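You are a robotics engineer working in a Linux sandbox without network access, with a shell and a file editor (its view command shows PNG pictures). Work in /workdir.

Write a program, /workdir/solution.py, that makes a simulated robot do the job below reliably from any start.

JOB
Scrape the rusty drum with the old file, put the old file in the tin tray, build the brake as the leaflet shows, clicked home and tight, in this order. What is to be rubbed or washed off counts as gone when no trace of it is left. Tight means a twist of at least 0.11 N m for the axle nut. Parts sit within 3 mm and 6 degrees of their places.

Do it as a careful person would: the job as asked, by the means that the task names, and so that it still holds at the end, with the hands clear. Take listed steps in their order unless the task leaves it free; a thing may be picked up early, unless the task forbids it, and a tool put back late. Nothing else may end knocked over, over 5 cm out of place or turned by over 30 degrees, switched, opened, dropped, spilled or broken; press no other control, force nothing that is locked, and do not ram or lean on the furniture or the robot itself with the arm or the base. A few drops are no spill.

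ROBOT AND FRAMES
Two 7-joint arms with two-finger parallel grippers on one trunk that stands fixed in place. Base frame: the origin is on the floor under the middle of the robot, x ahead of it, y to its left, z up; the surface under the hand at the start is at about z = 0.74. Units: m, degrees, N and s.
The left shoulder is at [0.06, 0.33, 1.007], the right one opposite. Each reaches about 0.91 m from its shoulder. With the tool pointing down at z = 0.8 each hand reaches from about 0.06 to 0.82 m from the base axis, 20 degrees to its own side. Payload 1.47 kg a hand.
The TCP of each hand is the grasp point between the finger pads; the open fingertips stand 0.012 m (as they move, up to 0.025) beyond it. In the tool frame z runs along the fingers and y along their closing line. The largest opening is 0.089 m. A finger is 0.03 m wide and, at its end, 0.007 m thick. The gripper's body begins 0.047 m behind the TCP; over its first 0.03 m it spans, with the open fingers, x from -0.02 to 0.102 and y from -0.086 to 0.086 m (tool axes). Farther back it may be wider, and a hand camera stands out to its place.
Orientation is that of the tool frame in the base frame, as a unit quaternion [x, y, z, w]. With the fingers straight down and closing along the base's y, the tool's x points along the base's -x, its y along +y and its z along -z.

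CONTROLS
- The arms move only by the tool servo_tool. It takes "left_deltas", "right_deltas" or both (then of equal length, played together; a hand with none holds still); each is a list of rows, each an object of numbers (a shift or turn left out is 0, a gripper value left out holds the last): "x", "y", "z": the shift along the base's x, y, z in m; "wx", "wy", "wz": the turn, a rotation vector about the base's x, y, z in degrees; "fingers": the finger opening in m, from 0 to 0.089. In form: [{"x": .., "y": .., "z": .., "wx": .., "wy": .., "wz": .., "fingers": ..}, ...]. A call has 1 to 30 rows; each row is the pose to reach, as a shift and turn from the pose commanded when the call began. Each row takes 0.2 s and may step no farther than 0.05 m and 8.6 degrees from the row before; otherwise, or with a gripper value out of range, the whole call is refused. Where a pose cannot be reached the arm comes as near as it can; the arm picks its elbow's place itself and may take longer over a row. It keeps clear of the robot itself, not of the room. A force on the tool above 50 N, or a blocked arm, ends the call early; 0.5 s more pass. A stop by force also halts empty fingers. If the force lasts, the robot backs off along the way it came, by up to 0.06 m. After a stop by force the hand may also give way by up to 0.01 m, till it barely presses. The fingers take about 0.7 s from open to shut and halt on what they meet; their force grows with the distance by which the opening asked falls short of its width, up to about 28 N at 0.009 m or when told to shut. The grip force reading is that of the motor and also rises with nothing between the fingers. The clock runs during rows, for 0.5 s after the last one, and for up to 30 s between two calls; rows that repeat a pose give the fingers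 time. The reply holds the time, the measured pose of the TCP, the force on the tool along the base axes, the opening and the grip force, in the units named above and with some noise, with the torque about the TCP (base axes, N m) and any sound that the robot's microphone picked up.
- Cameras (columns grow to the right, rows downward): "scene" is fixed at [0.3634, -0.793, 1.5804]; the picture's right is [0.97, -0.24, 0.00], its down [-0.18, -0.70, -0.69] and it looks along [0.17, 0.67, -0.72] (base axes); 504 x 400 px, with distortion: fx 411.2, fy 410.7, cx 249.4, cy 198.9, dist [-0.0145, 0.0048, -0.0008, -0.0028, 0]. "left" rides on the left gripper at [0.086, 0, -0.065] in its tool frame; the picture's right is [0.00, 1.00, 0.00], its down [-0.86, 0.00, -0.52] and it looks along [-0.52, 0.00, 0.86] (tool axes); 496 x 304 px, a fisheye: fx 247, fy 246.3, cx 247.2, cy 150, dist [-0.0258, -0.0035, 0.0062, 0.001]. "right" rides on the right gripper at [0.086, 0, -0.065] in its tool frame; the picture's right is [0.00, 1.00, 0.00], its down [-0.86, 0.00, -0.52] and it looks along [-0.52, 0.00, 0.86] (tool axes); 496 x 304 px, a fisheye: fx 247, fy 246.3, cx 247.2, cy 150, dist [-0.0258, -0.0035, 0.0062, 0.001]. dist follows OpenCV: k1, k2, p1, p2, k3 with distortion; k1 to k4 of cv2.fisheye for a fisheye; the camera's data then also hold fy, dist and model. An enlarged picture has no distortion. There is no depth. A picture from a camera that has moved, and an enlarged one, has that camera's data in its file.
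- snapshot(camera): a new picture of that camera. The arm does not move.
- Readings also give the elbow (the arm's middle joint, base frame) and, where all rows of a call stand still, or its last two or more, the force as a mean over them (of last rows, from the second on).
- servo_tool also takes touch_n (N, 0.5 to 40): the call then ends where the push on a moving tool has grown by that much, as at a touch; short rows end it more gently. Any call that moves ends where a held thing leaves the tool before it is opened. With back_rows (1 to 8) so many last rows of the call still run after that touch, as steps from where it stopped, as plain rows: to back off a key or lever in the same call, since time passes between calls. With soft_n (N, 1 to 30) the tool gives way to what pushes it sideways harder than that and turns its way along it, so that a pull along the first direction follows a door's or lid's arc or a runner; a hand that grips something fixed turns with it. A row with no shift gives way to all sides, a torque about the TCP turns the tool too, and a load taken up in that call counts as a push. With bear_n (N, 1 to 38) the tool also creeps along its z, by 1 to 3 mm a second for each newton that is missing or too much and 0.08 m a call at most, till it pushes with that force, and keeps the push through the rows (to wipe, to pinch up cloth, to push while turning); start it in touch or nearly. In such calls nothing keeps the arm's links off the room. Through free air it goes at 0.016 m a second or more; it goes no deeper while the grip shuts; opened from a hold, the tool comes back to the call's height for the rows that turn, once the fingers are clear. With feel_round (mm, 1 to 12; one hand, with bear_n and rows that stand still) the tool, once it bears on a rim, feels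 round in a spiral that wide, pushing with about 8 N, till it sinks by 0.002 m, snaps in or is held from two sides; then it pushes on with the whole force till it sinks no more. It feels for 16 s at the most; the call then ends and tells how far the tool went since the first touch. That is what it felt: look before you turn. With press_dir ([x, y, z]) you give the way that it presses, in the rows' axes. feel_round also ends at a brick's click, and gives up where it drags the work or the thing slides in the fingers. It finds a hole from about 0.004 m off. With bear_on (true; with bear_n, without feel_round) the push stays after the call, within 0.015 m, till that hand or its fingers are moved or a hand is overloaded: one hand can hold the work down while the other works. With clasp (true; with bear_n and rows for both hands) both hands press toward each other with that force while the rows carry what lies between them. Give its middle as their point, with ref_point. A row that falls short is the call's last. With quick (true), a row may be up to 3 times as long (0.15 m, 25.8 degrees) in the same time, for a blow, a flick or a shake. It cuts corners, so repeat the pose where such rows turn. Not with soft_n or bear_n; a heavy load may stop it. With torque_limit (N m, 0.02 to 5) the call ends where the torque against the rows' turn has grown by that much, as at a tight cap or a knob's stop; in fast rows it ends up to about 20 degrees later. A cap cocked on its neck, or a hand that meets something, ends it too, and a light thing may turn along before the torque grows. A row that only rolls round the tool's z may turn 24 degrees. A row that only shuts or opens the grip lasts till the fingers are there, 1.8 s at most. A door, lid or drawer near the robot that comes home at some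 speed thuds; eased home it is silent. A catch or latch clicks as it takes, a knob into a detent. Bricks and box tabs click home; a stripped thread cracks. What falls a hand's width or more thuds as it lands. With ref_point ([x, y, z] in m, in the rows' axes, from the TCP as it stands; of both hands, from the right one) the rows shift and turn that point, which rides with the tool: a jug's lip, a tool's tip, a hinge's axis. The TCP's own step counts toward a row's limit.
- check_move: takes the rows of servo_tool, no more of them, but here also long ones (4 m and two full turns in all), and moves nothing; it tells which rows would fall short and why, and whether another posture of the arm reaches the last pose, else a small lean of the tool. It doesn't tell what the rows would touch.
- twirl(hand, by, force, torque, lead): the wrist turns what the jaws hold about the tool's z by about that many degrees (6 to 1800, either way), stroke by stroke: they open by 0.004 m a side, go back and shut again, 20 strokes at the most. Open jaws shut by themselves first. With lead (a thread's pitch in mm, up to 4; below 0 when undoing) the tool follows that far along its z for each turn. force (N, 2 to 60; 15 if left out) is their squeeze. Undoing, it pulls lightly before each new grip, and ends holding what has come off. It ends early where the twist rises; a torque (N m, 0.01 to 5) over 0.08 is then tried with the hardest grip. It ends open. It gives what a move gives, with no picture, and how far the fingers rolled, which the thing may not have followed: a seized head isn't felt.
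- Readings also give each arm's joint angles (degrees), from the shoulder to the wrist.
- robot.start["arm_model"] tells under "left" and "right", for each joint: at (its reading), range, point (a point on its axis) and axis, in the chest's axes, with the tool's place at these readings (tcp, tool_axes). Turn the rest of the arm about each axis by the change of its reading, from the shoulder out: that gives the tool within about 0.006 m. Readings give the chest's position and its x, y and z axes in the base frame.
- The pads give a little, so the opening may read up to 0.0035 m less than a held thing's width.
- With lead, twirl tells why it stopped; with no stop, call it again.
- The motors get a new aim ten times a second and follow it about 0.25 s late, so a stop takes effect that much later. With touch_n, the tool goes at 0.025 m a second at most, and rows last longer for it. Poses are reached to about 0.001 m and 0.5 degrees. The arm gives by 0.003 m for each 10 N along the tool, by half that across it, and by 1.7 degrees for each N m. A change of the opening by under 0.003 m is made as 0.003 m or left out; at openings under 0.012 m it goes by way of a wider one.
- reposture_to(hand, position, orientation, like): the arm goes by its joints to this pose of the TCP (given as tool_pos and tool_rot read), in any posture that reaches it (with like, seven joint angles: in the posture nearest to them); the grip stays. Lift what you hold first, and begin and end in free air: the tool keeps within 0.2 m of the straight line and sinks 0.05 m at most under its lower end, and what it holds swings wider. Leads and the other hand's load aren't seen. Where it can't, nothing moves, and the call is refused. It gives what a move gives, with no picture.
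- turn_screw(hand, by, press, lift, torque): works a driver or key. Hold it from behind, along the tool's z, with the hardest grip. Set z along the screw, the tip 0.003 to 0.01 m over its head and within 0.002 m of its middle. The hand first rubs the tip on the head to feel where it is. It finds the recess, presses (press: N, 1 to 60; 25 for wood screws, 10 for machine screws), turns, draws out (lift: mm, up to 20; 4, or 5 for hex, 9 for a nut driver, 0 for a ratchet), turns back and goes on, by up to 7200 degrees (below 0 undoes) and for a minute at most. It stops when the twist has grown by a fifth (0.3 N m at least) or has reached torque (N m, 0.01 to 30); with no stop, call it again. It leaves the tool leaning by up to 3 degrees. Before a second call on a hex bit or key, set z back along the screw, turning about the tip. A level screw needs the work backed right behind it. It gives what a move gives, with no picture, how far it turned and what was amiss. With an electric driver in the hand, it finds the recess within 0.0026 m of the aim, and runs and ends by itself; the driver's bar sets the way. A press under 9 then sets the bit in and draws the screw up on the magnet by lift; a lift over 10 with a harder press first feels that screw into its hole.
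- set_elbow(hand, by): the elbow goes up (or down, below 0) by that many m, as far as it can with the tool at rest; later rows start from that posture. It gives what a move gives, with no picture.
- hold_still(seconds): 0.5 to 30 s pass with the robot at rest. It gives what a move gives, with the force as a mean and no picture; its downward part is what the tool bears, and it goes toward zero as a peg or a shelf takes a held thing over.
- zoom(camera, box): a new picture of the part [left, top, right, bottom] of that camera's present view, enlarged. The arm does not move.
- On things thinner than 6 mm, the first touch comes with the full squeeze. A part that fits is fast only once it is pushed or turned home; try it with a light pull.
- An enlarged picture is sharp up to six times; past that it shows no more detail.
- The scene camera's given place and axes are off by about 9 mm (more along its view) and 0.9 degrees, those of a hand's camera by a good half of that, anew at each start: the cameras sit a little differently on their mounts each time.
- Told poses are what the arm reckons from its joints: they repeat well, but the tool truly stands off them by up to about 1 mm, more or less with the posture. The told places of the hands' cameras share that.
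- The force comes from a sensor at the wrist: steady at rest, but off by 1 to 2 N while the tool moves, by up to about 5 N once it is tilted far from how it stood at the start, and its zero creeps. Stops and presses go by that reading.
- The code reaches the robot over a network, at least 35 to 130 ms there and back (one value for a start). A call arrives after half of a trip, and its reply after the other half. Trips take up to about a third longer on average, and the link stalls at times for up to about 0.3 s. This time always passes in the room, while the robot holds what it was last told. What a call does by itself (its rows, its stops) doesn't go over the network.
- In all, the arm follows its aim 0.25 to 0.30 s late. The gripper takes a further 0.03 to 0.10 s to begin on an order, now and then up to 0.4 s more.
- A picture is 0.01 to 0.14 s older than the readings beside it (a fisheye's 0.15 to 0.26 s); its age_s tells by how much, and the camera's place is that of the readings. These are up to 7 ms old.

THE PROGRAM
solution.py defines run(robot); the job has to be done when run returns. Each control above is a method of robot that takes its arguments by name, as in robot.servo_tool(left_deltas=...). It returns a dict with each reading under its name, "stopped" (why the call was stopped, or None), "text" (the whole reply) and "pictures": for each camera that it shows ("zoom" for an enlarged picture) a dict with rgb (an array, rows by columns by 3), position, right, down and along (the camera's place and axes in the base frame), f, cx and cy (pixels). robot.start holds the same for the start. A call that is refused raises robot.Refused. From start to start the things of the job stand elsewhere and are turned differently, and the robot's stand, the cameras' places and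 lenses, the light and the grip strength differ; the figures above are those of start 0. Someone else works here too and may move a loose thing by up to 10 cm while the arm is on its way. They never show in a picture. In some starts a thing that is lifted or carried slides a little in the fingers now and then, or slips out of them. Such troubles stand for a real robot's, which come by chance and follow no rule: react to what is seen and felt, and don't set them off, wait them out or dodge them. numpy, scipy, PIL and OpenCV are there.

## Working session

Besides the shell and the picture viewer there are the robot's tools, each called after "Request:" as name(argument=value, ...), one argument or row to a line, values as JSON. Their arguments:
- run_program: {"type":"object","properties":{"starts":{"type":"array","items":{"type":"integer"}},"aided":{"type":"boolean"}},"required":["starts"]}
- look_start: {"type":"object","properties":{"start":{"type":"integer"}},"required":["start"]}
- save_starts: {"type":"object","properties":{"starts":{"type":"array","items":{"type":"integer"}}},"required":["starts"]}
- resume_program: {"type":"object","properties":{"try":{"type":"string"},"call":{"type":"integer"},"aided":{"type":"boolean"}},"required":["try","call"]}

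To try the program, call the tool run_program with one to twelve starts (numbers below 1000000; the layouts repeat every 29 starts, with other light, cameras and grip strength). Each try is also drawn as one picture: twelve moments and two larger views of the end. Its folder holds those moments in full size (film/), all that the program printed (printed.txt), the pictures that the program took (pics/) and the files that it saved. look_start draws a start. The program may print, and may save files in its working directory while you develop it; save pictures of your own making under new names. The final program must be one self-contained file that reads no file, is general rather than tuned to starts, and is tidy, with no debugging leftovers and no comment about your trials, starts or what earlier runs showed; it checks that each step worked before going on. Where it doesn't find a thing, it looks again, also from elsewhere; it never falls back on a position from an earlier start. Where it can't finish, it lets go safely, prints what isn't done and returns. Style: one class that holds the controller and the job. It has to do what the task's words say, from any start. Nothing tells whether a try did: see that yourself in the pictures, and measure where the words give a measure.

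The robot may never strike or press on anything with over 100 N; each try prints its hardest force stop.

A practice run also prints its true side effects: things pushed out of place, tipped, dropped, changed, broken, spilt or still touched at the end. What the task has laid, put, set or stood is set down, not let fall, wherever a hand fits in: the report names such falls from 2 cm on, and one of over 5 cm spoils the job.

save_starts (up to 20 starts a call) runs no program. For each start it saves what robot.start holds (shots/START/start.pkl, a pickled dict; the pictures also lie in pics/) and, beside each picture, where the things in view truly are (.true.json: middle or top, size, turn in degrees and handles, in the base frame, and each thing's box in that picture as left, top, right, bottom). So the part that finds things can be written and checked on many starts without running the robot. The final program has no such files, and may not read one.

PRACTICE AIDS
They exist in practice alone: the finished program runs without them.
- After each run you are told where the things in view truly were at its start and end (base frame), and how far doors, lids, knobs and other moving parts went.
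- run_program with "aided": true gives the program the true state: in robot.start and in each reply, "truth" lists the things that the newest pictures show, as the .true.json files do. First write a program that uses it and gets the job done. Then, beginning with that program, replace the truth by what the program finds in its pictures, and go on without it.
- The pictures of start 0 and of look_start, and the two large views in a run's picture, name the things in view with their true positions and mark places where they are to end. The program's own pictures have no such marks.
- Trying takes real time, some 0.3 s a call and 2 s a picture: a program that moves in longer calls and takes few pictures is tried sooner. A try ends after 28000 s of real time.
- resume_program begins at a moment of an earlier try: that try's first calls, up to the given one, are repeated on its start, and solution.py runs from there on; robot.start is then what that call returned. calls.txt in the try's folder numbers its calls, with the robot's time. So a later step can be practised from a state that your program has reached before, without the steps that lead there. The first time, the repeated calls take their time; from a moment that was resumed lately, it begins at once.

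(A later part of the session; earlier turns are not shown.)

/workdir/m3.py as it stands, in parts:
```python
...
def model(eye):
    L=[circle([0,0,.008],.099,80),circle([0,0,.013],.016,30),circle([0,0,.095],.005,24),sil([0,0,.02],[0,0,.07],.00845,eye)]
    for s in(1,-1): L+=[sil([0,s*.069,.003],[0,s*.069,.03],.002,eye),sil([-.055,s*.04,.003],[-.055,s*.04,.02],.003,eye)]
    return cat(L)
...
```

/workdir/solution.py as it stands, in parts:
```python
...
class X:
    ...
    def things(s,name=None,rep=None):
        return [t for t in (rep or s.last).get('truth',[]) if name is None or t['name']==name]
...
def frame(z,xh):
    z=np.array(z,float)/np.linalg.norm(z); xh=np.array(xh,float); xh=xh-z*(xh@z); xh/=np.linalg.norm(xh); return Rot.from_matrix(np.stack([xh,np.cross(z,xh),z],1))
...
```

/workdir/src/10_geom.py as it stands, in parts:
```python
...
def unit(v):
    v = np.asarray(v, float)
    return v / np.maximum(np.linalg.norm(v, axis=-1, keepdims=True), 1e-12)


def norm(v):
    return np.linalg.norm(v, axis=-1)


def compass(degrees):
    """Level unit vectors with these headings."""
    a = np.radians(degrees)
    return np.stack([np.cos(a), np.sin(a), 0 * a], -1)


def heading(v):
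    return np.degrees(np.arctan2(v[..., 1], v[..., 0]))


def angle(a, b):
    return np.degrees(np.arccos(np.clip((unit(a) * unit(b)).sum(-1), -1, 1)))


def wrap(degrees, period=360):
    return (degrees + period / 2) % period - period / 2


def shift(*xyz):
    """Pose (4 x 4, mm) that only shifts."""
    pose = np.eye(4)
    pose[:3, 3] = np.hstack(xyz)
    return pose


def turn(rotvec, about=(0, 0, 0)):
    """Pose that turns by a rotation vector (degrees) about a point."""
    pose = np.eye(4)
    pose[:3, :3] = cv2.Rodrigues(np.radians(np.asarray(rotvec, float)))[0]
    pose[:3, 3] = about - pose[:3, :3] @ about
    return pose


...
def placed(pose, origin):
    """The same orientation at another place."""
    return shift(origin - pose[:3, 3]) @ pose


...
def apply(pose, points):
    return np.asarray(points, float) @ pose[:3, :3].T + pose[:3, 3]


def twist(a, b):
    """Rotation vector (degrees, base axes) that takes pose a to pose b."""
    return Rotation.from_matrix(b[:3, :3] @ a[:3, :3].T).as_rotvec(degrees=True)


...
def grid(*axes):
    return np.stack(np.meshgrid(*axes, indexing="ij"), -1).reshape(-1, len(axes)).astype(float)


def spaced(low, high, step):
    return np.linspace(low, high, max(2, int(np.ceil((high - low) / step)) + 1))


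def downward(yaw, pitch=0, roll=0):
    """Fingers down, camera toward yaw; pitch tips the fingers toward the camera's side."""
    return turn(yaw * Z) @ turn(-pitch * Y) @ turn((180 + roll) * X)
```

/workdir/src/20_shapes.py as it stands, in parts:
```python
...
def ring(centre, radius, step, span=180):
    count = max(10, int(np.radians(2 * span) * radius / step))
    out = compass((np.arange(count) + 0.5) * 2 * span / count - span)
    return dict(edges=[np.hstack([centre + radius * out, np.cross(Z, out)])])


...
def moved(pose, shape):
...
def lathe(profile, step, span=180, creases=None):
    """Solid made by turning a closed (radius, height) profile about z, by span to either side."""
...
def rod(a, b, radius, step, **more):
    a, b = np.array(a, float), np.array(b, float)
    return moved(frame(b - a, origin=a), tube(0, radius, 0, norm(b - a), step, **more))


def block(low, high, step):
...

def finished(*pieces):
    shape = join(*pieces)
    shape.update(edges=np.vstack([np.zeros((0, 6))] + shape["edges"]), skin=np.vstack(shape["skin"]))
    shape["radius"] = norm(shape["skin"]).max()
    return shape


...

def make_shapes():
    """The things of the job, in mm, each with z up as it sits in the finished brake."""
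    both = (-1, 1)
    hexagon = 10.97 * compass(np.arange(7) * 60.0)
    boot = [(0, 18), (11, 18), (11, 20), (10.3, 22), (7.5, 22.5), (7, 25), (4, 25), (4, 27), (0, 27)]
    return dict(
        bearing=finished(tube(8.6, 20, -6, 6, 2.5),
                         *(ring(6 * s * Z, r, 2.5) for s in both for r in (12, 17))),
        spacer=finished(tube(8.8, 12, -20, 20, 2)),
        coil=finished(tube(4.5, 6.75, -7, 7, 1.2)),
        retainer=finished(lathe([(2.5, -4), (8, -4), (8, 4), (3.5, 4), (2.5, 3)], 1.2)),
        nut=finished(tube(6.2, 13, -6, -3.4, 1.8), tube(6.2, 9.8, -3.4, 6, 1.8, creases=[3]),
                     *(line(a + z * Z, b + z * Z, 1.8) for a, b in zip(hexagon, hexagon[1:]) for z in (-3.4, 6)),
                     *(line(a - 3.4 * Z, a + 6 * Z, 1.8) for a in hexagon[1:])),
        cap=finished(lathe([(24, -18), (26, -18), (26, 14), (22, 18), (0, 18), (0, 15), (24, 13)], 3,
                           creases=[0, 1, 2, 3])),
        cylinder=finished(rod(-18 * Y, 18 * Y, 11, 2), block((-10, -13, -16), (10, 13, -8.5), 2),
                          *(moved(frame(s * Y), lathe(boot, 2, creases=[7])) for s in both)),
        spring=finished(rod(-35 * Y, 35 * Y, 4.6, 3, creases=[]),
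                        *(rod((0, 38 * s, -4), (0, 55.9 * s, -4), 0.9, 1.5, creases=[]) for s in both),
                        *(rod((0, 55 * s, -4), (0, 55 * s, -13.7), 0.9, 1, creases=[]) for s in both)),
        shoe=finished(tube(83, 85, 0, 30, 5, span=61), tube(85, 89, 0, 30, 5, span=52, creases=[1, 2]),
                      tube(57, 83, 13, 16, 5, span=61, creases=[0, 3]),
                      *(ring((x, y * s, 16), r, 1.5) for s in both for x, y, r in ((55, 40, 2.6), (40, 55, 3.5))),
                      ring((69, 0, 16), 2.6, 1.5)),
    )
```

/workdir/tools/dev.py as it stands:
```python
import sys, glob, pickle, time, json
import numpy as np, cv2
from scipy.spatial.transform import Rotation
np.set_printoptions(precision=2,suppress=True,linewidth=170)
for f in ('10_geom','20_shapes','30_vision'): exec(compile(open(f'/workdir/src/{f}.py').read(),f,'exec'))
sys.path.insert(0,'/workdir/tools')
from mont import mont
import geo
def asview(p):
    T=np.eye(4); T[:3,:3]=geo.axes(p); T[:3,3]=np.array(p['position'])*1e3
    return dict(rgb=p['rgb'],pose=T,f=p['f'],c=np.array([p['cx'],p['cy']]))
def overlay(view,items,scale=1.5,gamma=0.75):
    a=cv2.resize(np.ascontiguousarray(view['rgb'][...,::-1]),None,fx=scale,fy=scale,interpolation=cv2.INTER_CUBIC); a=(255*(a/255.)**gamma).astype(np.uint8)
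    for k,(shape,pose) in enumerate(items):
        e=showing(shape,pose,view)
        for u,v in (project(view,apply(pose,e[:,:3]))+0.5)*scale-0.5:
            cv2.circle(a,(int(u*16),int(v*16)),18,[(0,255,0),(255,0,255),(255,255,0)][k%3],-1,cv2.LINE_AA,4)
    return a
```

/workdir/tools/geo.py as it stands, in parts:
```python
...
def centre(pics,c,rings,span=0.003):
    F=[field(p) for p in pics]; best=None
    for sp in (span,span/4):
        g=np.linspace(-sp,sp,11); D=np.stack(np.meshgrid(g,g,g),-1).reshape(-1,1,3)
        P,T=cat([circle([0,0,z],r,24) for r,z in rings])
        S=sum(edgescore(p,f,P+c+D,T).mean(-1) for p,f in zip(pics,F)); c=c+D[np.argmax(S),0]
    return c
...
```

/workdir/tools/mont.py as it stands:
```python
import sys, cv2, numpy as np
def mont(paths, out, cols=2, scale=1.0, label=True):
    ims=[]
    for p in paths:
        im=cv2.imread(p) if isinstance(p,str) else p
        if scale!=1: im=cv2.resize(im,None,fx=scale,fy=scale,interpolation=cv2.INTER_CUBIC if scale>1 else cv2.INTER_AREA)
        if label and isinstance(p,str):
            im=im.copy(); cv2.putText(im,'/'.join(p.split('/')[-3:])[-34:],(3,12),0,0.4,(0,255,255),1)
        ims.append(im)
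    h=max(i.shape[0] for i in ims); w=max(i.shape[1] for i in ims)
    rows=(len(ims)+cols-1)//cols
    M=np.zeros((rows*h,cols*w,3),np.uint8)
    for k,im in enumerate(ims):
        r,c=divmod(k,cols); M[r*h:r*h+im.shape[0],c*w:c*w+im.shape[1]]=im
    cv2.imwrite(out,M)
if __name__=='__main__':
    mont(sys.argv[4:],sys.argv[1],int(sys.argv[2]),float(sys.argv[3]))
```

View /workdir/view/a.png

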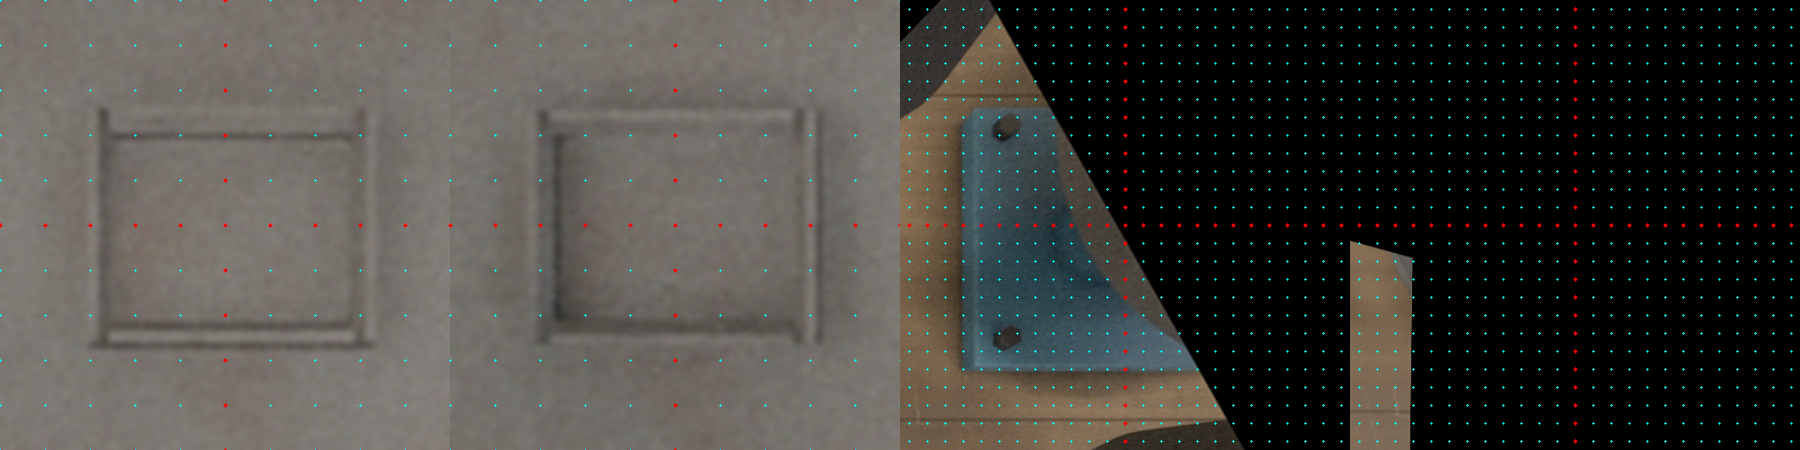

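```bash
cd /workdir; cat > src/00_head.py <<'EOF'
"""Scrape the rusty drum, put the file in the tin tray and build the drum brake.

Lengths are in mm and angles in degrees; a pose is a 4 x 4 matrix.
"""

from functools import cache

import cv2
import numpy as np
from scipy.spatial.transform import Rotation
EOF
python3 - <<'EOF'
s=open('/workdir/src/20_shapes.py').read()
s=s.replace("""                      ring((69, 0, 16), 2.6, 1.5)),
""","""                      ring((69, 0, 16), 2.6, 1.5)),
        plate=finished(lathe([(0, -4), (102, -4), (102, 8), (99, 8), (99, 0), (0, 0)], 8, creases=[2, 3]),
                       lathe([(0, 0), (16, 0), (16, 13), (8.45, 13), (8.45, 75), (6, 77), (6, 93), (5, 95), (0, 95)],
                             2.5, creases=[2, 4, 7]),
                       *(rod((0, 69 * s, 0), (0, 69 * s, 38), 2, 2.5, creases=[]) for s in both),
                       *(rod((-55, 40 * s, 0), (-55, 40 * s, 27), 3, 2.5, creases=[]) for s in both),
                       blind(block((54, -16, 0), (78, 16, 4), 3)), blind(block((-77, -77, -59), (77, 77, -40), 9))),
        drum=finished(lathe([(91.5, 0), (95, 0), (97.5, 5), (97.5, 10), (95, 10.5), (95, 42.5), (92, 45.5),
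                             (26, 45.5), (26, 41.5), (89.5, 41.5), (89.5, 3)], 6, creases=[0, 1, 5, 6]),
                      lathe([(26, 11), (26, 61), (23.5, 61.5), (23.5, 66.2), (22.8, 67), (21.4, 67), (20.2, 66),
                             (20.2, 61), (13.4, 61), (13.4, 21), (20.2, 21), (20.2, 12.5), (22, 11)], 3,
                            creases=[0, 3, 5, 8, 9, 12]),
                      *(moved(shift(STUD * out), lathe([(0, 45.5), (4.8, 45.5), (4.8, 72), (4.1, 73), (0, 73)], 2,
                                                       creases=[3])) for out in compass(np.arange(4) * 90.0))),
""")
s=s.replace('''def finished(''','''def blind(shape):
    """The shape as an obstacle only."""
    return dict(solids=shape["solids"], skin=shape["skin"])


def finished(''')
s=s.replace('''def make_shapes():''','''STUD = 54.5


def make_shapes():''')
open('/workdir/src/20_shapes.py','w').write(s)
EOF
cat > src/40_hand.py <<'EOF'


# ---------------------------------------------------------------- hand and arm

MOUNT = frame((-0.5171, 0, 0.856), Y, (86.2, 0, -65.1))
WIDE = 89


def fingertip(opening):
    """How far the fingertips stand beyond the TCP."""
    return np.sqrt(55 ** 2 - (opening / 2 - 9) ** 2) - 30


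@cache
def hand_boxes(opening):
    """The hand as boxes (low and high corner, tool axes); all but the fingers have a margin."""
    half, tip = opening / 2, fingertip(opening)
    side = [(-15, half, tip - 12, 15, half + 7, tip),
            (-15, half, tip - 44, 15, half + 12.5, tip - 12),
            (-16, half, tip - 56, 16, half + 25, tip - 37),
            (-17, half, -95, 17, 52 + 0.8 * half, tip - 52)]
    middle = [(-22, -52, -80, 22, 52, -46.5), (-39, -54, -170, 39, 54, -68), (-62, -35, -150, 0, 35, -78),
              (68, -24, -102, 114, 24, -58), (0, -18, -150, 114, 18, -85), (-55, -55, -300, 55, 55, -150)]
    mirrored = [(x0, -y1, z0, x1, -y0, z1) for x0, y0, z0, x1, y1, z1 in side]
    return np.array(side + mirrored + middle, float).reshape(-1, 2, 3)


def corners_of(boxes):
    return boxes[:, grid((0, 1), (0, 1), (0, 1)).astype(int), np.arange(3)].reshape(-1, 3)


def box_distance(boxes, points, limit=30):
    """Least distance from points to boxes (below 0 inside), at most limit."""
    points = points[((points > boxes[:, 0].min(0) - limit) & (points < boxes[:, 1].max(0) + limit)).all(1)]
    out = np.maximum(boxes[:, 0] - points[:, None], points[:, None] - boxes[:, 1])
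    return (norm(np.maximum(out, 0)) + np.minimum(out.max(-1), 0)).min(initial=limit)


def make_arm(model, chest):
    axes, points = unit(model["axis"]) @ chest[:3, :3].T, apply(chest, 1000 * np.array(model["point"]))
    twists = np.zeros((7, 4, 4))
    twists[:, :3, :3] = np.cross(axes[:, None], -np.eye(3))
    twists[:, :3, 3] = np.cross(points, axes)
    tool = chest @ frame(model["tool_axes"][2], model["tool_axes"][0], 1000 * np.array(model["tcp"]))
    return dict(at=np.array(model["at"]), range=np.array(model["range"]), axes=axes, points=points,
                twists=twists, squares=twists @ twists, tool=tool, shoulder=points[1])


def forward(arm, joints):
    """The tool's pose and each joint's axis and place at these joint angles."""
    t = np.radians(joints - arm["at"])[:, None, None]
    links = np.eye(4) + np.sin(t) * arm["twists"] + (1 - np.cos(t)) * arm["squares"]
    for i in range(1, 7):
        links[i] = links[i - 1] @ links[i]
    axes = np.einsum("ijk,ik->ij", links[:, :3, :3], arm["axes"])
    points = np.einsum("ijk,ik->ij", links[:, :3, :3], arm["points"]) + links[:, :3, 3]
    return links[6] @ arm["tool"], axes, points


def wrist_turn(arm, tools):
    """How far the camera's side is turned from pointing away from the shoulder."""
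    x, z = tools[..., :3, 0], tools[..., :3, 2]
    level = x + x[..., 2:] / np.maximum(1 - z[..., 2:], 1e-6) * (z - Z)
    return wrap(heading(level) - heading(tools[..., :3, 3] - 247 * z - arm["shoulder"]))


def strain(arm, tools):
    """A quick measure of how awkward poses are for the arm; infinite out of its reach."""
    z = tools[..., :3, 2]
    wrist = tools[..., :3, 3] - 247 * z - arm["shoulder"]
    stretch = norm(wrist - 76 * unit(wrist - z * (wrist * z).sum(-1, keepdims=True)))
    lean = angle(z, -Z)
    cost = (lean / 40) ** 2 + (np.maximum(stretch - 605, 0) / 30) ** 2 + (np.maximum(280 - stretch, 0) / 60) ** 2
    cost += (wrist_turn(arm, tools) / 170) ** 4
    return np.where((stretch < 644) & (stretch > 170) & (lean < 72), cost, np.inf)


def posture(arm, tool, margin=10):
    """Joint angles with the elbow up that reach the pose, well within their ranges, or None."""
    if not np.isfinite(strain(arm, tool)):
        return None
    facing = heading(tool[:3, 3] - 247 * tool[:3, 2] - arm["shoulder"])
    joints = np.array([np.sign(arm["axes"][0, 2]) * facing, 15, 0, 85, 0, 70,
                       np.sign(arm["axes"][6, 2]) * wrist_turn(arm, tool)])
    for i in range(28):
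        now, axes, points = forward(arm, joints)
        miss = np.r_[(tool[:3, 3] - now[:3, 3]) / 300, cv2.Rodrigues(tool[:3, :3] @ now[:3, :3].T)[0][:, 0]]
        if i > 12 and norm(miss) < 1e-3:
            joints[6] = wrap(joints[6])
            inside = (joints > arm["range"][:, 0] + margin) & (joints < arm["range"][:, 1] - margin)
            return joints if inside.all() else None
        slopes = np.vstack([np.cross(axes, now[:3, 3] - points).T / 300, axes.T])
        back = slopes.T @ np.linalg.inv(slopes @ slopes.T + 5e-4 * np.eye(6))
        relax = -0.5 * np.radians(joints) * [0, 0, 1, 0, 1, 0, 0] * (i < 10)
        step = np.degrees(back @ (miss - slopes @ relax) + relax)
        joints = joints + step * min(1, 25 / (np.abs(step).max() + 1e-9))
    return None


def between(a, b, step=45, swing=8):
    """Poses on the straight way from a to b, the last being b."""
    way, spin = b[:3, 3] - a[:3, 3], twist(a, b)
    count = max(1, int(np.ceil(max(norm(way) / step, norm(spin) / swing))))
    return [placed(turn(spin * k) @ a, a[:3, 3] + way * k) for k in np.arange(1, count + 1) / count]


def lifted(pose, height):
    return shift(height * Z) @ pose


# ---------------------------------------------------------------- grasps

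SPINS = {kind: np.array([turn(a * Z) for a in np.arange(0, 360, step)]) for kind, step in dict(
    bearing=15, spacer=15, coil=15, retainer=15, cap=15, nut=60, cylinder=180, spring=180, shoe=360).items()}
TWO_WAY = ("bearing", "spacer", "coil")


def likenesses(kind, pose):
    """All poses that the part cannot be told from."""
    poses = pose @ SPINS[kind]
    return np.concatenate([poses, poses @ turn(180 * X)]) if kind in TWO_WAY else poses


def pinches(kind):
    """Where a part can be pinched: frame (y along the closing line), width, pad contact (x, z) and its worth."""
    down = downward(0)

    def upright(low, high):
        return grid([0], spaced(low, high, 0.7))

    if kind == "shoe":
        return [(turn(a * Z) @ shift(85.4, 0, 23.5) @ downward(side), 7.3, grid(spaced(-13, 13, 2), spaced(-6, 6, 1)))
                for a in (0, -15, 15, -30, 30) for side in (90, -90)]
    if kind == "spring":
        return [(turn(a * Y) @ shift(0, y, 0) @ downward(90), 9.6, grid(spaced(-35, 35, 2) - y, (-1, 0, 1)))
                for a in (0, 90, 180, 270) for y in (0, -14, 14, -27, 27)]
    if kind == "cylinder":
        return [(down, 54, grid(spaced(-2.5, 2.5, 1), spaced(-2.5, 2.5, 1)))]
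    width, contact = dict(bearing=(40, upright(-5, 5)), spacer=(24, upright(-20, 20)), coil=(13.3, upright(-7, 7)),
                          retainer=(16, upright(-4, 4)), cap=(52, upright(-14, 18)),
                          nut=(19, grid(spaced(-5, 5, 1), spaced(-6, 3.4, 0.7))))[kind]
    return [(down, width, contact)]


def make_grasps(kind, shape):
    """Tool poses in the part's axes that hold it well, with their widths and costs."""
    tools, widths, costs = [], [], []
    reach = max(6, dict(spacer=20, cap=18).get(kind, 0))
    for base, width, contact in pinches(kind):
        tip = fingertip(width)
        contact = np.c_[contact[:, 0], 0 * contact[:, 0], contact[:, 1]]
        pitches = np.arange(-180, 180, 10) if kind not in ("shoe", "spring") else np.arange(-50, 51, 10)
        offsets = (0, -5, 5, -10, 10) if kind not in ("shoe", "spring") else (0,)
        for pitch, aside, depth in grid(pitches, offsets, spaced(-reach / 2, reach + 4, reach / 4)):
            tool = turn(pitch * Y) @ shift(aside, 0, depth - tip)
            x, _, z = apply(inv(tool), contact).T
            under = (np.abs(x) < 14.3) & (z < tip - 0.7) & (z > tip - 40)
            share = under.mean() * max(1, np.ptp(contact[:, 0]) / 30)
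            if share < 0.38:
                continue
            part = apply(inv(base @ tool), shape["skin"])
            if box_distance(hand_boxes(width + 1.6), part, 1) < 0 or \
                    box_distance(hand_boxes(opened(width)), part, 1) < 0.7:
                continue
            tools.append(base @ tool)
            widths.append(width)
            off_centre = norm(base[:2, 3] - shape["skin"][:, :2].mean(0))
            costs.append(-np.log(min(share, 1)) + (aside / 14) ** 2 + 1 / (2 + tip - z[under].mean())
                         + (off_centre / 45) ** 2)
    return dict(tool=np.array(tools), width=np.array(widths), cost=np.array(costs))


def opened(width, spare=9):
    """An opening that leaves a part of this width free."""
    return min(max(width + spare, 13), WIDE)
EOF
cat > src/50_robot.py <<'EOF'


class Trouble(Exception):
    """A step did not work."""


class BrakeJob:
    """Controller for both arms, and the job."""

    def __init__(self, robot):
        self.robot, self.state = robot, robot.start
        chest = frame(self.state["chest axes"][2], self.state["chest axes"][0],
                      1000 * np.array(self.state["chest position"]))
        self.arm = {hand: make_arm(robot.start["arm_model"][hand], chest) for hand in ("left", "right")}
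        self.lens = {hand: robot.start["pictures"][hand] for hand in self.arm}
        self.mount = dict.fromkeys(self.arm, MOUNT)
        self.aim = {hand: self.tool(hand) for hand in self.arm}
        self.load = dict.fromkeys(self.arm)
        self.shapes = make_shapes()
        self.grasps = cache(lambda kind: make_grasps(kind, self.shapes[kind]))
        self.things = []
        self.table, self.board = 740.0, None
        self.sounds = []

    # ------------------------------------------------------------ readings

    def tool(self, hand):
        pose = shift(1000 * np.array(self.state[hand + "_tool_pos"]))
        pose[:3, :3] = Rotation.from_quat(self.state[hand + "_tool_rot"]).as_matrix()
        return pose

    def width(self, hand):
        return 1000 * self.state[hand + "_grip_width"]

    def force(self, hand):
        return np.array(self.state[hand + "_contact_force"])

    def joints(self, hand):
        return np.array(self.state[hand + "_joint angles"])

    def call(self, control, **arguments):
        """Runs a control that gives readings; tells why it stopped, if it did."""
        self.state = getattr(self.robot, control)(**arguments)
        return self.state["stopped"]

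    def rest(self, seconds=0.5):
        self.call("hold_still", seconds=seconds)

    # ------------------------------------------------------------ moving

    def follow(self, paths, opening=None, **options):
        """Plays a list of poses for each hand in paths, going on from the poses last aimed at."""
        length = max(map(len, paths.values()))
        for first in range(0, length, 30):
            rows = {}
            for hand, path in paths.items():
                aim, rows[hand + "_deltas"] = self.aim[hand], []
                for pose in path[first:first + 30]:
                    row = dict(zip(("x", "y", "z", "wx", "wy", "wz"),
                                   np.r_[(pose - aim)[:3, 3] / 1000, twist(aim, pose)].tolist()))
                    rows[hand + "_deltas"].append(row if opening is None else dict(row, fingers=opening / 1000))
                    self.aim[hand] = pose
            stopped = self.call("servo_tool", **rows, **options)
            if stopped or "bear_n" in options:
                self.aim.update({hand: self.tool(hand) for hand in paths})
            if stopped:
                return stopped
        return None

    def move(self, hand, goal, step=45, opening=None, **options):
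        """Straight move of a free hand, measured from where it truly stands."""
        self.aim[hand] = self.tool(hand)
        return self.follow({hand: between(self.aim[hand], goal, step) + [goal]}, opening, **options)

    def align(self, hand, goal, step=30):
        """Straight move that is repeated till the hand stands exactly."""
        for _ in range(3):
            if self.move(hand, goal, step, **({"touch_n": 12} if step < 10 else {})):
                raise Trouble("the hand met something on its way")
            if norm((self.tool(hand) - goal)[:3, 3]) < 0.3 and norm(twist(self.tool(hand), goal)) < 0.3:
                return

    def rise(self, hand, height, step=20):
        return self.follow({hand: between(self.aim[hand], lifted(self.aim[hand], height), step)})

    def fingers(self, hand, opening):
        return self.follow({hand: [self.aim[hand]]}, opening)

    def press(self, hand, force, seconds=1.2, **options):
        """Pushes straight down with this force."""
        return self.follow({hand: [self.aim[hand]] * round(seconds / 0.2)}, bear_n=force, press_dir=[0, 0, -1],
                           **options)

    def ground(self, points):
        """Height of the table, or of the parts board, under each point."""
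        height = np.full(points.shape[:-1], self.table)
        if self.board is not None:
            height[(np.abs(apply(inv(self.board), points)[..., :2]) < BOARD[:2] / 2).all(-1)] += BOARD[2]
        return height

    def obstacles(self, *but):
        """Surface points of all that is known to stand about."""
        skins = [apply(thing["pose"], self.shapes[thing["kind"]]["skin"]) for thing in self.things
                 if not any(thing is other for other in (*but, *self.load.values()))]
        return np.vstack([np.zeros((0, 3))] + skins)

    def room(self, tool, boxes, points):
        """Free distance round boxes that ride with the tool."""
        corners = apply(tool, corners_of(boxes))
        return min((corners[:, 2] - self.ground(corners)).min(), box_distance(boxes, apply(inv(tool), points)))

    def bulk(self, hand):
        """The hand and its load as boxes."""
        boxes, thing = hand_boxes(round(self.width(hand))), self.load[hand]
        if thing is None:
            return boxes
        skin = apply(thing["held"], self.shapes[thing["kind"]]["skin"])
        return np.concatenate([boxes, [[skin.min(0), skin.max(0)]]])

    def raised(self, hand, pose, level):
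        """A pose at least this high, near the given one, with its joint angles."""
        inward = unit((self.arm[hand]["shoulder"] - pose[:3, 3]) * [1, 1, 0])
        for pull in (0, 25, 50, 90, -50, -100) if pose[2, 3] < level else (0,):
            above = shift(pull * inward) @ lifted(pose, max(level - pose[2, 3], 0))
            if (joints := posture(self.arm[hand], above, 6)) is not None:
                return above, joints
        return None, None

    def travel(self, hand, goal):
        """Takes the hand through free air to the goal, as low as is safe."""
        arm, start, boxes, points = self.arm[hand], self.tool(hand), self.bulk(hand), self.obstacles()
        clear = min(14, self.room(start, boxes, points) - 0.5, self.room(goal, boxes, points) - 0.5)

        def free(poses):
            return all(self.room(pose, boxes, points) > clear for pose in poses)

        if norm(twist(start, goal)) < 12 and norm((goal - start)[:3, 3]) < 90 and free(between(start, goal, 8, 3)):
            return self.align(hand, goal, 45)
        for level in self.table + np.array([0, 90, 130, 170, 210, 260, 320]):
            up, begin = (start, self.joints(hand)) if start[2, 3] >= level else self.raised(hand, start, level)
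            down, end = self.raised(hand, goal, level)
            if up is None or down is None or not free(between(start, up, 8) + between(down, goal, 8)):
                continue
            steps = np.linspace(begin, end, 3 + int(np.abs(end - begin) @ [4, 4, 2, 3, 2, 2, 1] / 6))
            if not free(forward(arm, joints)[0] for joints in steps[1:-1]):
                continue
            if up is not start and self.move(hand, up):
                raise Trouble("the hand was stopped as it rose")
            try:
                stopped = self.call("reposture_to", hand=hand, position=(down[:3, 3] / 1000).tolist(),
                                    orientation=Rotation.from_matrix(down[:3, :3]).as_quat().tolist(),
                                    like=end.tolist())
            except self.robot.Refused:
                start = self.tool(hand)
                continue
            self.aim[hand] = self.tool(hand)
            if stopped or (level > goal[2, 3] and self.move(hand, goal)):
                raise Trouble("the hand was stopped on its way")
            return None
        raise Trouble("there is no free way for the " + hand + " hand")

    def park(self, hand):
        side = np.sign(self.arm[hand]["shoulder"][1])
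        home = placed(downward(20 * side), self.arm[hand]["shoulder"] + (280, 150 * side, 60))
        if norm((self.tool(hand) - home)[:3, 3]) > 20:
            self.travel(hand, home)

    # ------------------------------------------------------------ looking

    def picture(self, hand, centre, radius):
        """An enlarged view, from where the hand stands, of the ball with this centre and radius."""
        lens, camera = self.lens[hand], self.tool(hand) @ self.mount[hand]
        ray = apply(inv(camera), centre)
        middle = np.radians(angle(ray, Z)) * lens["f"] * unit(ray[:2]) + (lens["cx"], lens["cy"])
        half = np.clip(lens["f"] * np.arcsin(min(radius / norm(ray), 0.9)), 30, 150)
        size = np.array(lens["rgb"].shape[1::-1])
        middle = np.clip(middle, half, size - half)
        shot = self.robot.zoom(camera=hand, box=np.r_[middle - half, middle + half].tolist())["pictures"]["zoom"]
        return dict(rgb=shot["rgb"], pose=camera, f=shot["f"], c=np.array([shot["cx"], shot["cy"]]))

    def viewpoints(self, hand, centre, distance, count=2):
        """Hand poses from which the camera sees a place from well-separated sides."""
        arm, points, boxes = self.arm[hand], self.obstacles(), self.bulk(hand)
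        spot = MOUNT[:3, 3] + distance * unit((-0.3, 0, 0.95))
        outward = heading(centre - arm["shoulder"])
        tools = np.array([placed(downward(outward + yaw, pitch, roll), centre) @ shift(-spot) for yaw, pitch, roll
                          in grid(np.arange(-135, 136, 45), (-12, 2, 17, 32, 47), (-22, 0, 22))])
        eyes = unit(tools[:, :3] @ MOUNT[:, 3] - centre)
        cost = 0.5 * strain(arm, tools) + (angle(eyes, Z) / 40) ** 2
        aside = points[(points[:, 2] > centre[2] + 25) & (norm(points - centre) < distance)] - centre
        chosen, last = [], self.tool(hand)
        while len(chosen) < count:
            order = cost + np.array([norm(twist(last, tool)) for tool in tools]) / 250
            for i in np.argsort(order)[:np.isfinite(order).sum()]:
                blocked = (norm(np.cross(aside, eyes[i])) < 14).any()
                if not blocked and self.room(tools[i], boxes, points) > 15 and posture(arm, tools[i]) is not None:
                    break
                cost[i] = np.inf
            else:
                break
            chosen.append(last := tools[i])
            cost += (np.maximum(48 - angle(eyes, eyes[i]), 0) / 14) ** 2
        return chosen

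    def views(self, hand, centre, radius, count=2):
        found = []
        for tool in self.viewpoints(hand, centre, max(165, 2.3 * radius), count):
            self.travel(hand, tool)
            self.rest()
            found.append(self.picture(hand, centre, radius))
        return found

    # ------------------------------------------------------------ choosing grasps

    def options(self, hand, kind, poses, points, spare):
        """For a part at any of these poses: each grasp's least cost, and a function that works a grasp out."""
        arm, grasps = self.arm[hand], self.grasps(kind)
        tools = poses[None] @ grasps["tool"][:, None]
        tips = np.array([[(x, y * (opened(w, spare) / 2 + 7), fingertip(w), 1) for x in (-15, 15) for y in (-1, 1)]
                         for w in grasps["width"]])
        tips = np.einsum("gsij,gkj->gski", tools[:, :, :3], tips)
        costs = np.where((tips[..., 2] - self.ground(tips)).min(-1) > 1, strain(arm, tools), np.inf)

        @cache
        def work_out(index):
            best, width = (np.inf, None), grasps["width"][index]
            for spin in np.argsort(costs[index]):
                tool, cost = tools[index, spin], costs[index, spin]
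                if cost >= best[0]:
                    break
                boxes = hand_boxes(opened(width, spare))
                room = min(box_distance(boxes, apply(inv(tool), points)), self.room(tool, boxes, points[:0]) + 3)
                cost += 0.12 * max(4 - room, 0) ** 2
                if room > 0.8 and cost < best[0] and np.isfinite(strain(arm, lifted(tool, 25))) \
                        and all(self.room(lifted(tool, h), boxes, points) > 0.8 for h in (0, 8, 20, 40)) \
                        and posture(arm, tool) is not None:
                    best = cost, tool
            return best

        return costs.min(1), work_out

    def cheapest(self, kind, *ends, patience=250):
        """The grasp that suits all these options best: cost, index and a tool pose for each."""
        own = self.grasps(kind)["cost"]
        least, best = own + sum(bound for bound, _ in ends), (np.inf, None, None)
        for index in np.argsort(least)[:patience]:
            if least[index] >= best[0] - 0.05:
                break
            cost, tools = own[index], []
            for _, work_out in ends:
                if cost < best[0]:
                    more, tool = work_out(index)
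                    cost, tools = cost + more, tools + [tool]
            if cost < best[0]:
                best = cost, index, tools
        return best
EOF
cat >> src/20_shapes.py <<'EOF'


BOARD = np.array([210.0, 340.0, 12.0])
EOF
cat > tools/build.sh <<'EOF'
#!/bin/bash
# build.sh [dev script]: concatenates src into solution.py (with the dev harness if a script is given)
cd /workdir
if [ -n "$1" ]; then cat src/[0-8]*.py tools/harness.py $1 > solution.py; else cat src/[0-9]*.py > solution.py; fi
python3 -m py_compile solution.py && wc -l solution.py
EOF
chmod +x tools/build.sh
sed -i "s/^for f in ('10_geom'.*/for f in sorted(glob.glob('\/workdir\/src\/[0-8]*.py')): exec(compile(''.join(open(g).read() for g in [f]) if 0 else '',f,'exec'))\nexec(compile(''.join(open(f).read() for f in sorted(glob.glob('\/workdir\/src\/[0-8]*.py'))),'SRC','exec'))/" tools/dev.py
sed -i '/if 0 else/d' tools/dev.py
cat > m13.py <<'EOF'
exec(open('tools/dev.py').read())
class Fake: start=pickle.load(open('shots/0/start.pkl','rb'))
j=BrakeJob(Fake)
for k in SPINS:
    t=time.time(); g=j.grasps(k); print(k,len(g['cost']),g['cost'].min().round(2),round(time.time()-t,2))
arm=j.arm['left']; print(forward(arm,j.joints('left'))[0]-j.tool('left'))
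t=time.time()
for x,p in ((400,0),(770,0),(776,0),(860,20),(373,45),(300,0)): 
    T=placed(downward(0,p),(x,330,830)); print(x,p,strain(arm,T),posture(arm,T))
print(posture(arm,placed(downward(100,20,25),(600,0,830))),time.time()-t)
P=pickle.load(open('poses0.pkl','rb')); plate=shift(614,-60.8,799.3)
j.things=[dict(kind='plate',pose=plate)]+[dict(kind=k.rstrip('2'),pose=p) for k,p in P.items()]
goal=dict(shoe=turn(90*Z),cylinder=shift(66,0,16),coil=shift(0,69,23),spring=shift(40,0,24),spacer=shift(0,0,45),cap=shift(0,0,83),bearing=shift(0,0,19),nut=shift(0,0,83))
for th in j.things[1:]:
    k=th['kind']; t=time.time(); pts=j.obstacles(th)
    a=j.options('left',k,likenesses(k,th['pose']),pts,9); b=j.options('left',k,likenesses(k,plate@goal[k]),pts,5)
    for ends in ((a,),(b,),(a,b)):
        c,i,T=j.cheapest(k,*ends); print('  ',k,round(c,2),i,None if i is None else (j.grasps(k)['tool'][i][:3,3].round(1),[(angle(x[:3,2],-Z).round(),heading(x[:3,0]).round()) for x in T]),round(time.time()-t,2))
t=time.time(); print([ (v[:3,3].round(),angle(v[:3,2],-Z).round()) for v in j.viewpoints('left',np.array([864,411,755.]),165)],time.time()-t)
EOF
python3 m13.py
```

```text
bearing 1330 0.08 1.05
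spacer 986 0.04 1.25
coil 1382 0.08 0.49
retainer 1370 0.08 0.49
cap 1035 0.04 3.36
nut 76 0.29 0.52
cylinder 1260 0.08 2.83
spring 1780 0.06 2.6
shoe 150 0.43 2.04
[[ 0.      0.0008  0.0013 -0.1393]
 [ 0.0008 -0.     -0.0008  0.0139]
 [-0.0013 -0.0008  0.      0.1925]
 [ 0.      0.      0.      0.    ]]
400 0 0.012193494899370065 [  0.0118 -10.7427   0.0021 153.9069  -0.0092  36.8435   0.0362]
770 0 1.217067795449659 [-0.0037 62.2243  0.0026 43.8216  0.003  73.9613  0.0175]
776 0 inf None
860 20 inf None
373 45 inf None
300 0 2.8578539292535585 None
None 0.005455493927001953
   shoe 0.62 84 (array([82.5, 22.1, 42.6]), [(np.float64(0.0), np.float64(16.0))]) 0.03
   shoe 1.18 87 (array([81.5, 25.8, 45.1]), [(np.float64(10.0), np.float64(15.0))]) 0.43
   shoe 1.2 114 (array([ 74. , -42.7,  42.6]), [(np.float64(0.0), np.float64(-29.0)), (np.float64(0.0), np.float64(-30.0))]) 0.66
   cylinder 0.13 319 (array([14.9,  0. ,  0. ]), [(np.float64(2.0), np.float64(-15.0))]) 0.04
   cylinder 0.53 668 (array([-2.8,  0. , 16.1]), [(np.float64(10.0), np.float64(0.0))]) 0.5
   cylinder inf None None 0.98
   coil 0.45 1345 (array([ -3.6,  -0. , -20.4]), [(np.float64(6.0), np.float64(60.0))]) 0.11
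   coil 0.08 7 (array([  0. ,  -0. , -14.9]), [(np.float64(0.0), np.float64(-30.0))]) 0.14
   coil 0.52 1345 (array([ -3.6,  -0. , -20.4]), [(np.float64(6.0), np.float64(60.0)), (np.float64(10.0), np.float64(15.0))]) 0.17
   spring 0.19 495 (array([14.8,  0. ,  0. ]), [(np.float64(4.0), np.float64(-2.0))]) 0.04
   spring 0.5 159 (array([ -0. , -19.6,  15.3]), [(np.float64(20.0), np.float64(-90.0))]) 0.24
   spring inf None None 0.24
   spring 0.34 935 (array([  0. ,   0. , -22.1]), [(np.float64(3.0), np.float64(-56.0))]) 0.04
   spring 0.5 159 (array([ -0. , -19.6,  15.3]), [(np.float64(20.0), np.float64(-90.0))]) 0.24
   spring inf None None 0.24
   spacer 0.1 4 (array([ 0. , -0. , -5.8]), [(np.float64(0.0), np.float64(-2.0))]) 0.08
   spacer 0.26 3 (array([  0. ,  -0. , -10.6]), [(np.float64(0.0), np.float64(-30.0))]) 2.17
   spacer 0.26 3 (array([  0. ,  -0. , -10.6]), [(np.float64(0.0), np.float64(-2.0)), (np.float64(0.0), np.float64(-30.0))]) 2.26
   cap 0.12 584 (array([-1.6,  0. ,  4.4]), [(np.float64(5.0), np.float64(-82.0))]) 0.06
   cap 0.11 555 (array([-0.1,  0. ,  0.3]), [(np.float64(10.0), np.float64(-30.0))]) 0.07
   cap 0.21 554 (array([-0.8,  0. ,  4.7]), [(np.float64(7.0), np.float64(-81.0)), (np.float64(10.0), np.float64(-30.0))]) 0.1
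   bearing 0.14 709 (array([-3.2,  0. , 17.9]), [(np.float64(2.0), np.float64(27.0))]) 0.1
   bearing 0.7 792 (array([-6.9,  0. , 12. ]), [(np.float64(30.0), np.float64(0.0))]) 33.17
   bearing 1.73 754 (array([-12.4,   0. ,  19.5]), [(np.float64(12.0), np.float64(27.0)), (np.float64(20.0), np.float64(-30.0))]) 53.24
   nut 0.38 32 (array([ 0. ,  0. , 22.2]), [(np.float64(1.0), np.float64(55.0))]) 0.03
   nut 0.52 32 (array([ 0. ,  0. , 22.2]), [(np.float64(0.0), np.float64(-60.0))]) 0.04
   nut 0.6 36 (array([-5. ,  0. , 22.2]), [(np.float64(1.0), np.float64(55.0)), (np.float64(0.0), np.float64(-60.0))]) 0.08
[(array([802., 405., 833.]), np.float64(17.0)), (array([828., 425., 846.]), np.float64(25.0))] 0.020148038864135742
```

```bash
cd /workdir; python3 - <<'EOF'
s=open('/workdir/src/40_hand.py').read()
a=s.index('def box_distance'); b=s.index('def make_arm')
s=s[:a]+'''def box_distance(boxes, points, limit=30):
    """Least distance from points to boxes, along a box axis (below 0 inside), at most limit."""
    points = np.ascontiguousarray(points.T, np.float32)
    near = (points > boxes[:, 0].min(0)[:, None] - limit) & (points < boxes[:, 1].max(0)[:, None] + limit)
    points = points[:, near[0] & near[1] & near[2]]
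    middle, half = boxes.mean(1).T.astype(np.float32), (boxes[:, 1] - boxes[:, 0]).T.astype(np.float32) / 2
    out = np.abs(points[:, None] - middle[..., None]) - half[..., None]
    return float(out.max(0).min(initial=limit))


'''+s[b:]
a=s.index('TWO_WAY ='); b=s.index('def pinches')
s=s[:a].rstrip('\n')+'\n\n\n'+s[b:]
open('/workdir/src/40_hand.py','w').write(s)
s=open('/workdir/src/50_robot.py').read()
s=s.replace('''        corners = apply(tool, corners_of(boxes))
        return min((corners[:, 2] - self.ground(corners)).min(), box_distance(boxes, apply(inv(tool), points)))
''','''        corners = apply(tool, corners_of(boxes))
        points = points[points[:, 2] > corners[:, 2].min() - limit]
        return min((corners[:, 2] - self.ground(corners)).min() + grace,
                   box_distance(boxes, apply(inv(tool), points), limit))
''').replace('def room(self, tool, boxes, points):','def room(self, tool, boxes, points, limit=16, grace=0):')
s=s.replace('''                room = min(box_distance(boxes, apply(inv(tool), points)), self.room(tool, boxes, points[:0]) + 3)
''','''                room = self.room(tool, boxes, points, 4, 3)
''').replace("self.room(lifted(tool, h), boxes, points) > 0.8","self.room(lifted(tool, h), boxes, points, 1) > 0.8")
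s=s.replace('''        tools = poses[None] @ grasps["tool"][:, None]
''','''        tools = (pose @ SPINS[kind])[None] @ grasps["tool"][:, None]
        points = points[norm(points - pose[:3, 3]) < 330]
''').replace('def options(self, hand, kind, poses, points, spare):','def options(self, hand, kind, pose, points, spare):').replace('For a part at any of these poses:','For a part at this pose:')
open('/workdir/src/50_robot.py','w').write(s)
EOF
sed -i "s/likenesses(k,th\['pose'\])/th['pose']/; s/likenesses(k,plate@goal\[k\])/plate@goal[k]/" m13.py
cat > m14.py <<'EOF'
exec(open('tools/dev.py').read())
class Fake: start=pickle.load(open('shots/0/start.pkl','rb'))
j=BrakeJob(Fake); rng=np.random.default_rng(0)
for h in ('left','right'):
    arm=j.arm[h]; n=ok=0; bad=[]; t=time.time()
    while n<300:
        T=placed(downward(rng.uniform(-180,180),rng.uniform(-50,50),rng.uniform(-40,40)),(rng.uniform(300,900),rng.uniform(-300,300)+arm['shoulder'][1],rng.uniform(760,1000)))
        if not strain(arm,T)<4: continue
        n+=1; q=posture(arm,T,-1000)
        if q is None: bad.append(('noconv',T[:3,3].round(),angle(T[:3,2],-Z).round(),strain(arm,T).round(1)))
        elif posture(arm,T) is None: bad.append(('lim',q.round()))
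    print(h,len(bad),sum(b[0]=='noconv' for b in bad),(time.time()-t)/600); [print(b) for b in bad[:8]]
EOF
python3 m14.py; python3 m13.py | tail -28 | sed 's/np.float64//g' | cut -c1-130
```

```text
left 30 0 0.0011835749944051107
('lim', array([-46.,  39.,   7.,  98.,  14.,  80., 172.]))
('lim', array([  -9.,    1.,   -1.,  145.,  -26.,   41., -178.]))
('lim', array([ -30.,   41.,   27.,  127.,  -10.,  -31., -171.]))
('lim', array([ -12.,   25.,   14.,  112.,   34.,   60., -170.]))
('lim', array([-43.,  29.,  27., 166.,  28., -59., 175.]))
('lim', array([  55.,    1.,   -0.,  143.,  -34.,   78., -171.]))
('lim', array([-39.,  38.,   2.,  94.,   5., 101., 165.]))
('lim', array([-21.,  21.,  -6., 104., -27.,  96., 175.]))
right 34 0 0.001206893523534139
('lim', array([  -5.,   12.,    3.,  125.,   19.,   87., -174.]))
('lim', array([ -12.,    3.,   -2.,  143.,  -34.,   43., -170.]))
('lim', array([ -17.,   17.,    5.,  142., -131.,   34.,  167.]))
('lim', array([ 41.,   1., -22., 147., 123.,  10., 170.]))
('lim', array([  -1.,   17.,   -2.,  113.,   -6.,   45., -167.]))
('lim', array([ -41.,    5.,    5.,  131.,   44.,   37., -170.]))
('lim', array([  14.,   31.,  -27.,  103.,  -24.,   20., -169.]))
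('lim', array([-21.,  49.,   8.,  82.,  13.,  92., 171.]))
   shoe 0.62 84 (array([82.5, 22.1, 42.6]), [((0.0), (16.0))]) 0.02
   shoe 1.19 87 (array([81.5, 25.8, 45.1]), [((10.0), (15.0))]) 0.05
   shoe 1.2 114 (array([ 74. , -42.7,  42.6]), [((0.0), (-29.0)), ((0.0), (-30.0))]) 0.13
   cylinder 0.13 319 (array([14.9,  0. ,  0. ]), [((2.0), (-15.0))]) 0.03
   cylinder 0.53 668 (array([-2.8,  0. , 16.1]), [((10.0), (0.0))]) 0.08
   cylinder inf None None 0.26
   coil 0.45 654 (array([ 3.6,  0. , 20.4]), [((6.0), (60.0))]) 0.06
   coil 0.08 698 (array([ 0. ,  0. , 14.9]), [((0.0), (-30.0))]) 0.07
   coil 0.52 654 (array([ 3.6,  0. , 20.4]), [((6.0), (60.0)), ((10.0), (-75.0))]) 0.07
   spring 0.19 495 (array([14.8,  0. ,  0. ]), [((4.0), (-2.0))]) 0.03
   spring 0.56 158 (array([ -0. , -20.1,  16.7]), [((20.0), (-90.0))]) 0.06
   spring inf None None 0.06
   spring 0.34 935 (array([  0. ,   0. , -22.1]), [((3.0), (-56.0))]) 0.03
   spring 0.56 158 (array([ -0. , -20.1,  16.7]), [((20.0), (-90.0))]) 0.06
   spring inf None None 0.06
   spacer 0.1 497 (array([0. , 0. , 5.8]), [((0.0), (-2.0))]) 0.04
   spacer 0.26 496 (array([ 0. ,  0. , 10.6]), [((0.0), (-30.0))]) 0.15
   spacer 0.26 496 (array([ 0. ,  0. , 10.6]), [((0.0), (-2.0)), ((0.0), (-30.0))]) 0.16
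   cap 0.12 584 (array([-1.6,  0. ,  4.4]), [((5.0), (-82.0))]) 0.05
   cap 0.11 555 (array([-0.1,  0. ,  0.3]), [((10.0), (-30.0))]) 0.05
   cap 0.21 554 (array([-0.8,  0. ,  4.7]), [((7.0), (-81.0)), ((10.0), (-30.0))]) 0.06
   bearing 0.14 709 (array([-3.2,  0. , 17.9]), [((2.0), (27.0))]) 0.06
   bearing 0.66 791 (array([-7.7,  0. , 13.3]), [((30.0), (-30.0))]) 1.96
   bearing 1.73 754 (array([-12.4,   0. ,  19.5]), [((12.0), (27.0)), ((20.0), (-30.0))]) 3.09
   nut 0.38 32 (array([ 0. ,  0. , 22.2]), [((1.0), (55.0))]) 0.01
   nut 0.52 32 (array([ 0. ,  0. , 22.2]), [((0.0), (-60.0))]) 0.02
   nut 0.6 36 (array([-5. ,  0. , 22.2]), [((1.0), (55.0)), ((0.0), (-60.0))]) 0.03
[(array([802., 405., 833.]), (17.0)), (array([828., 425., 846.]), (25.0))] 0.018224239349365234
```

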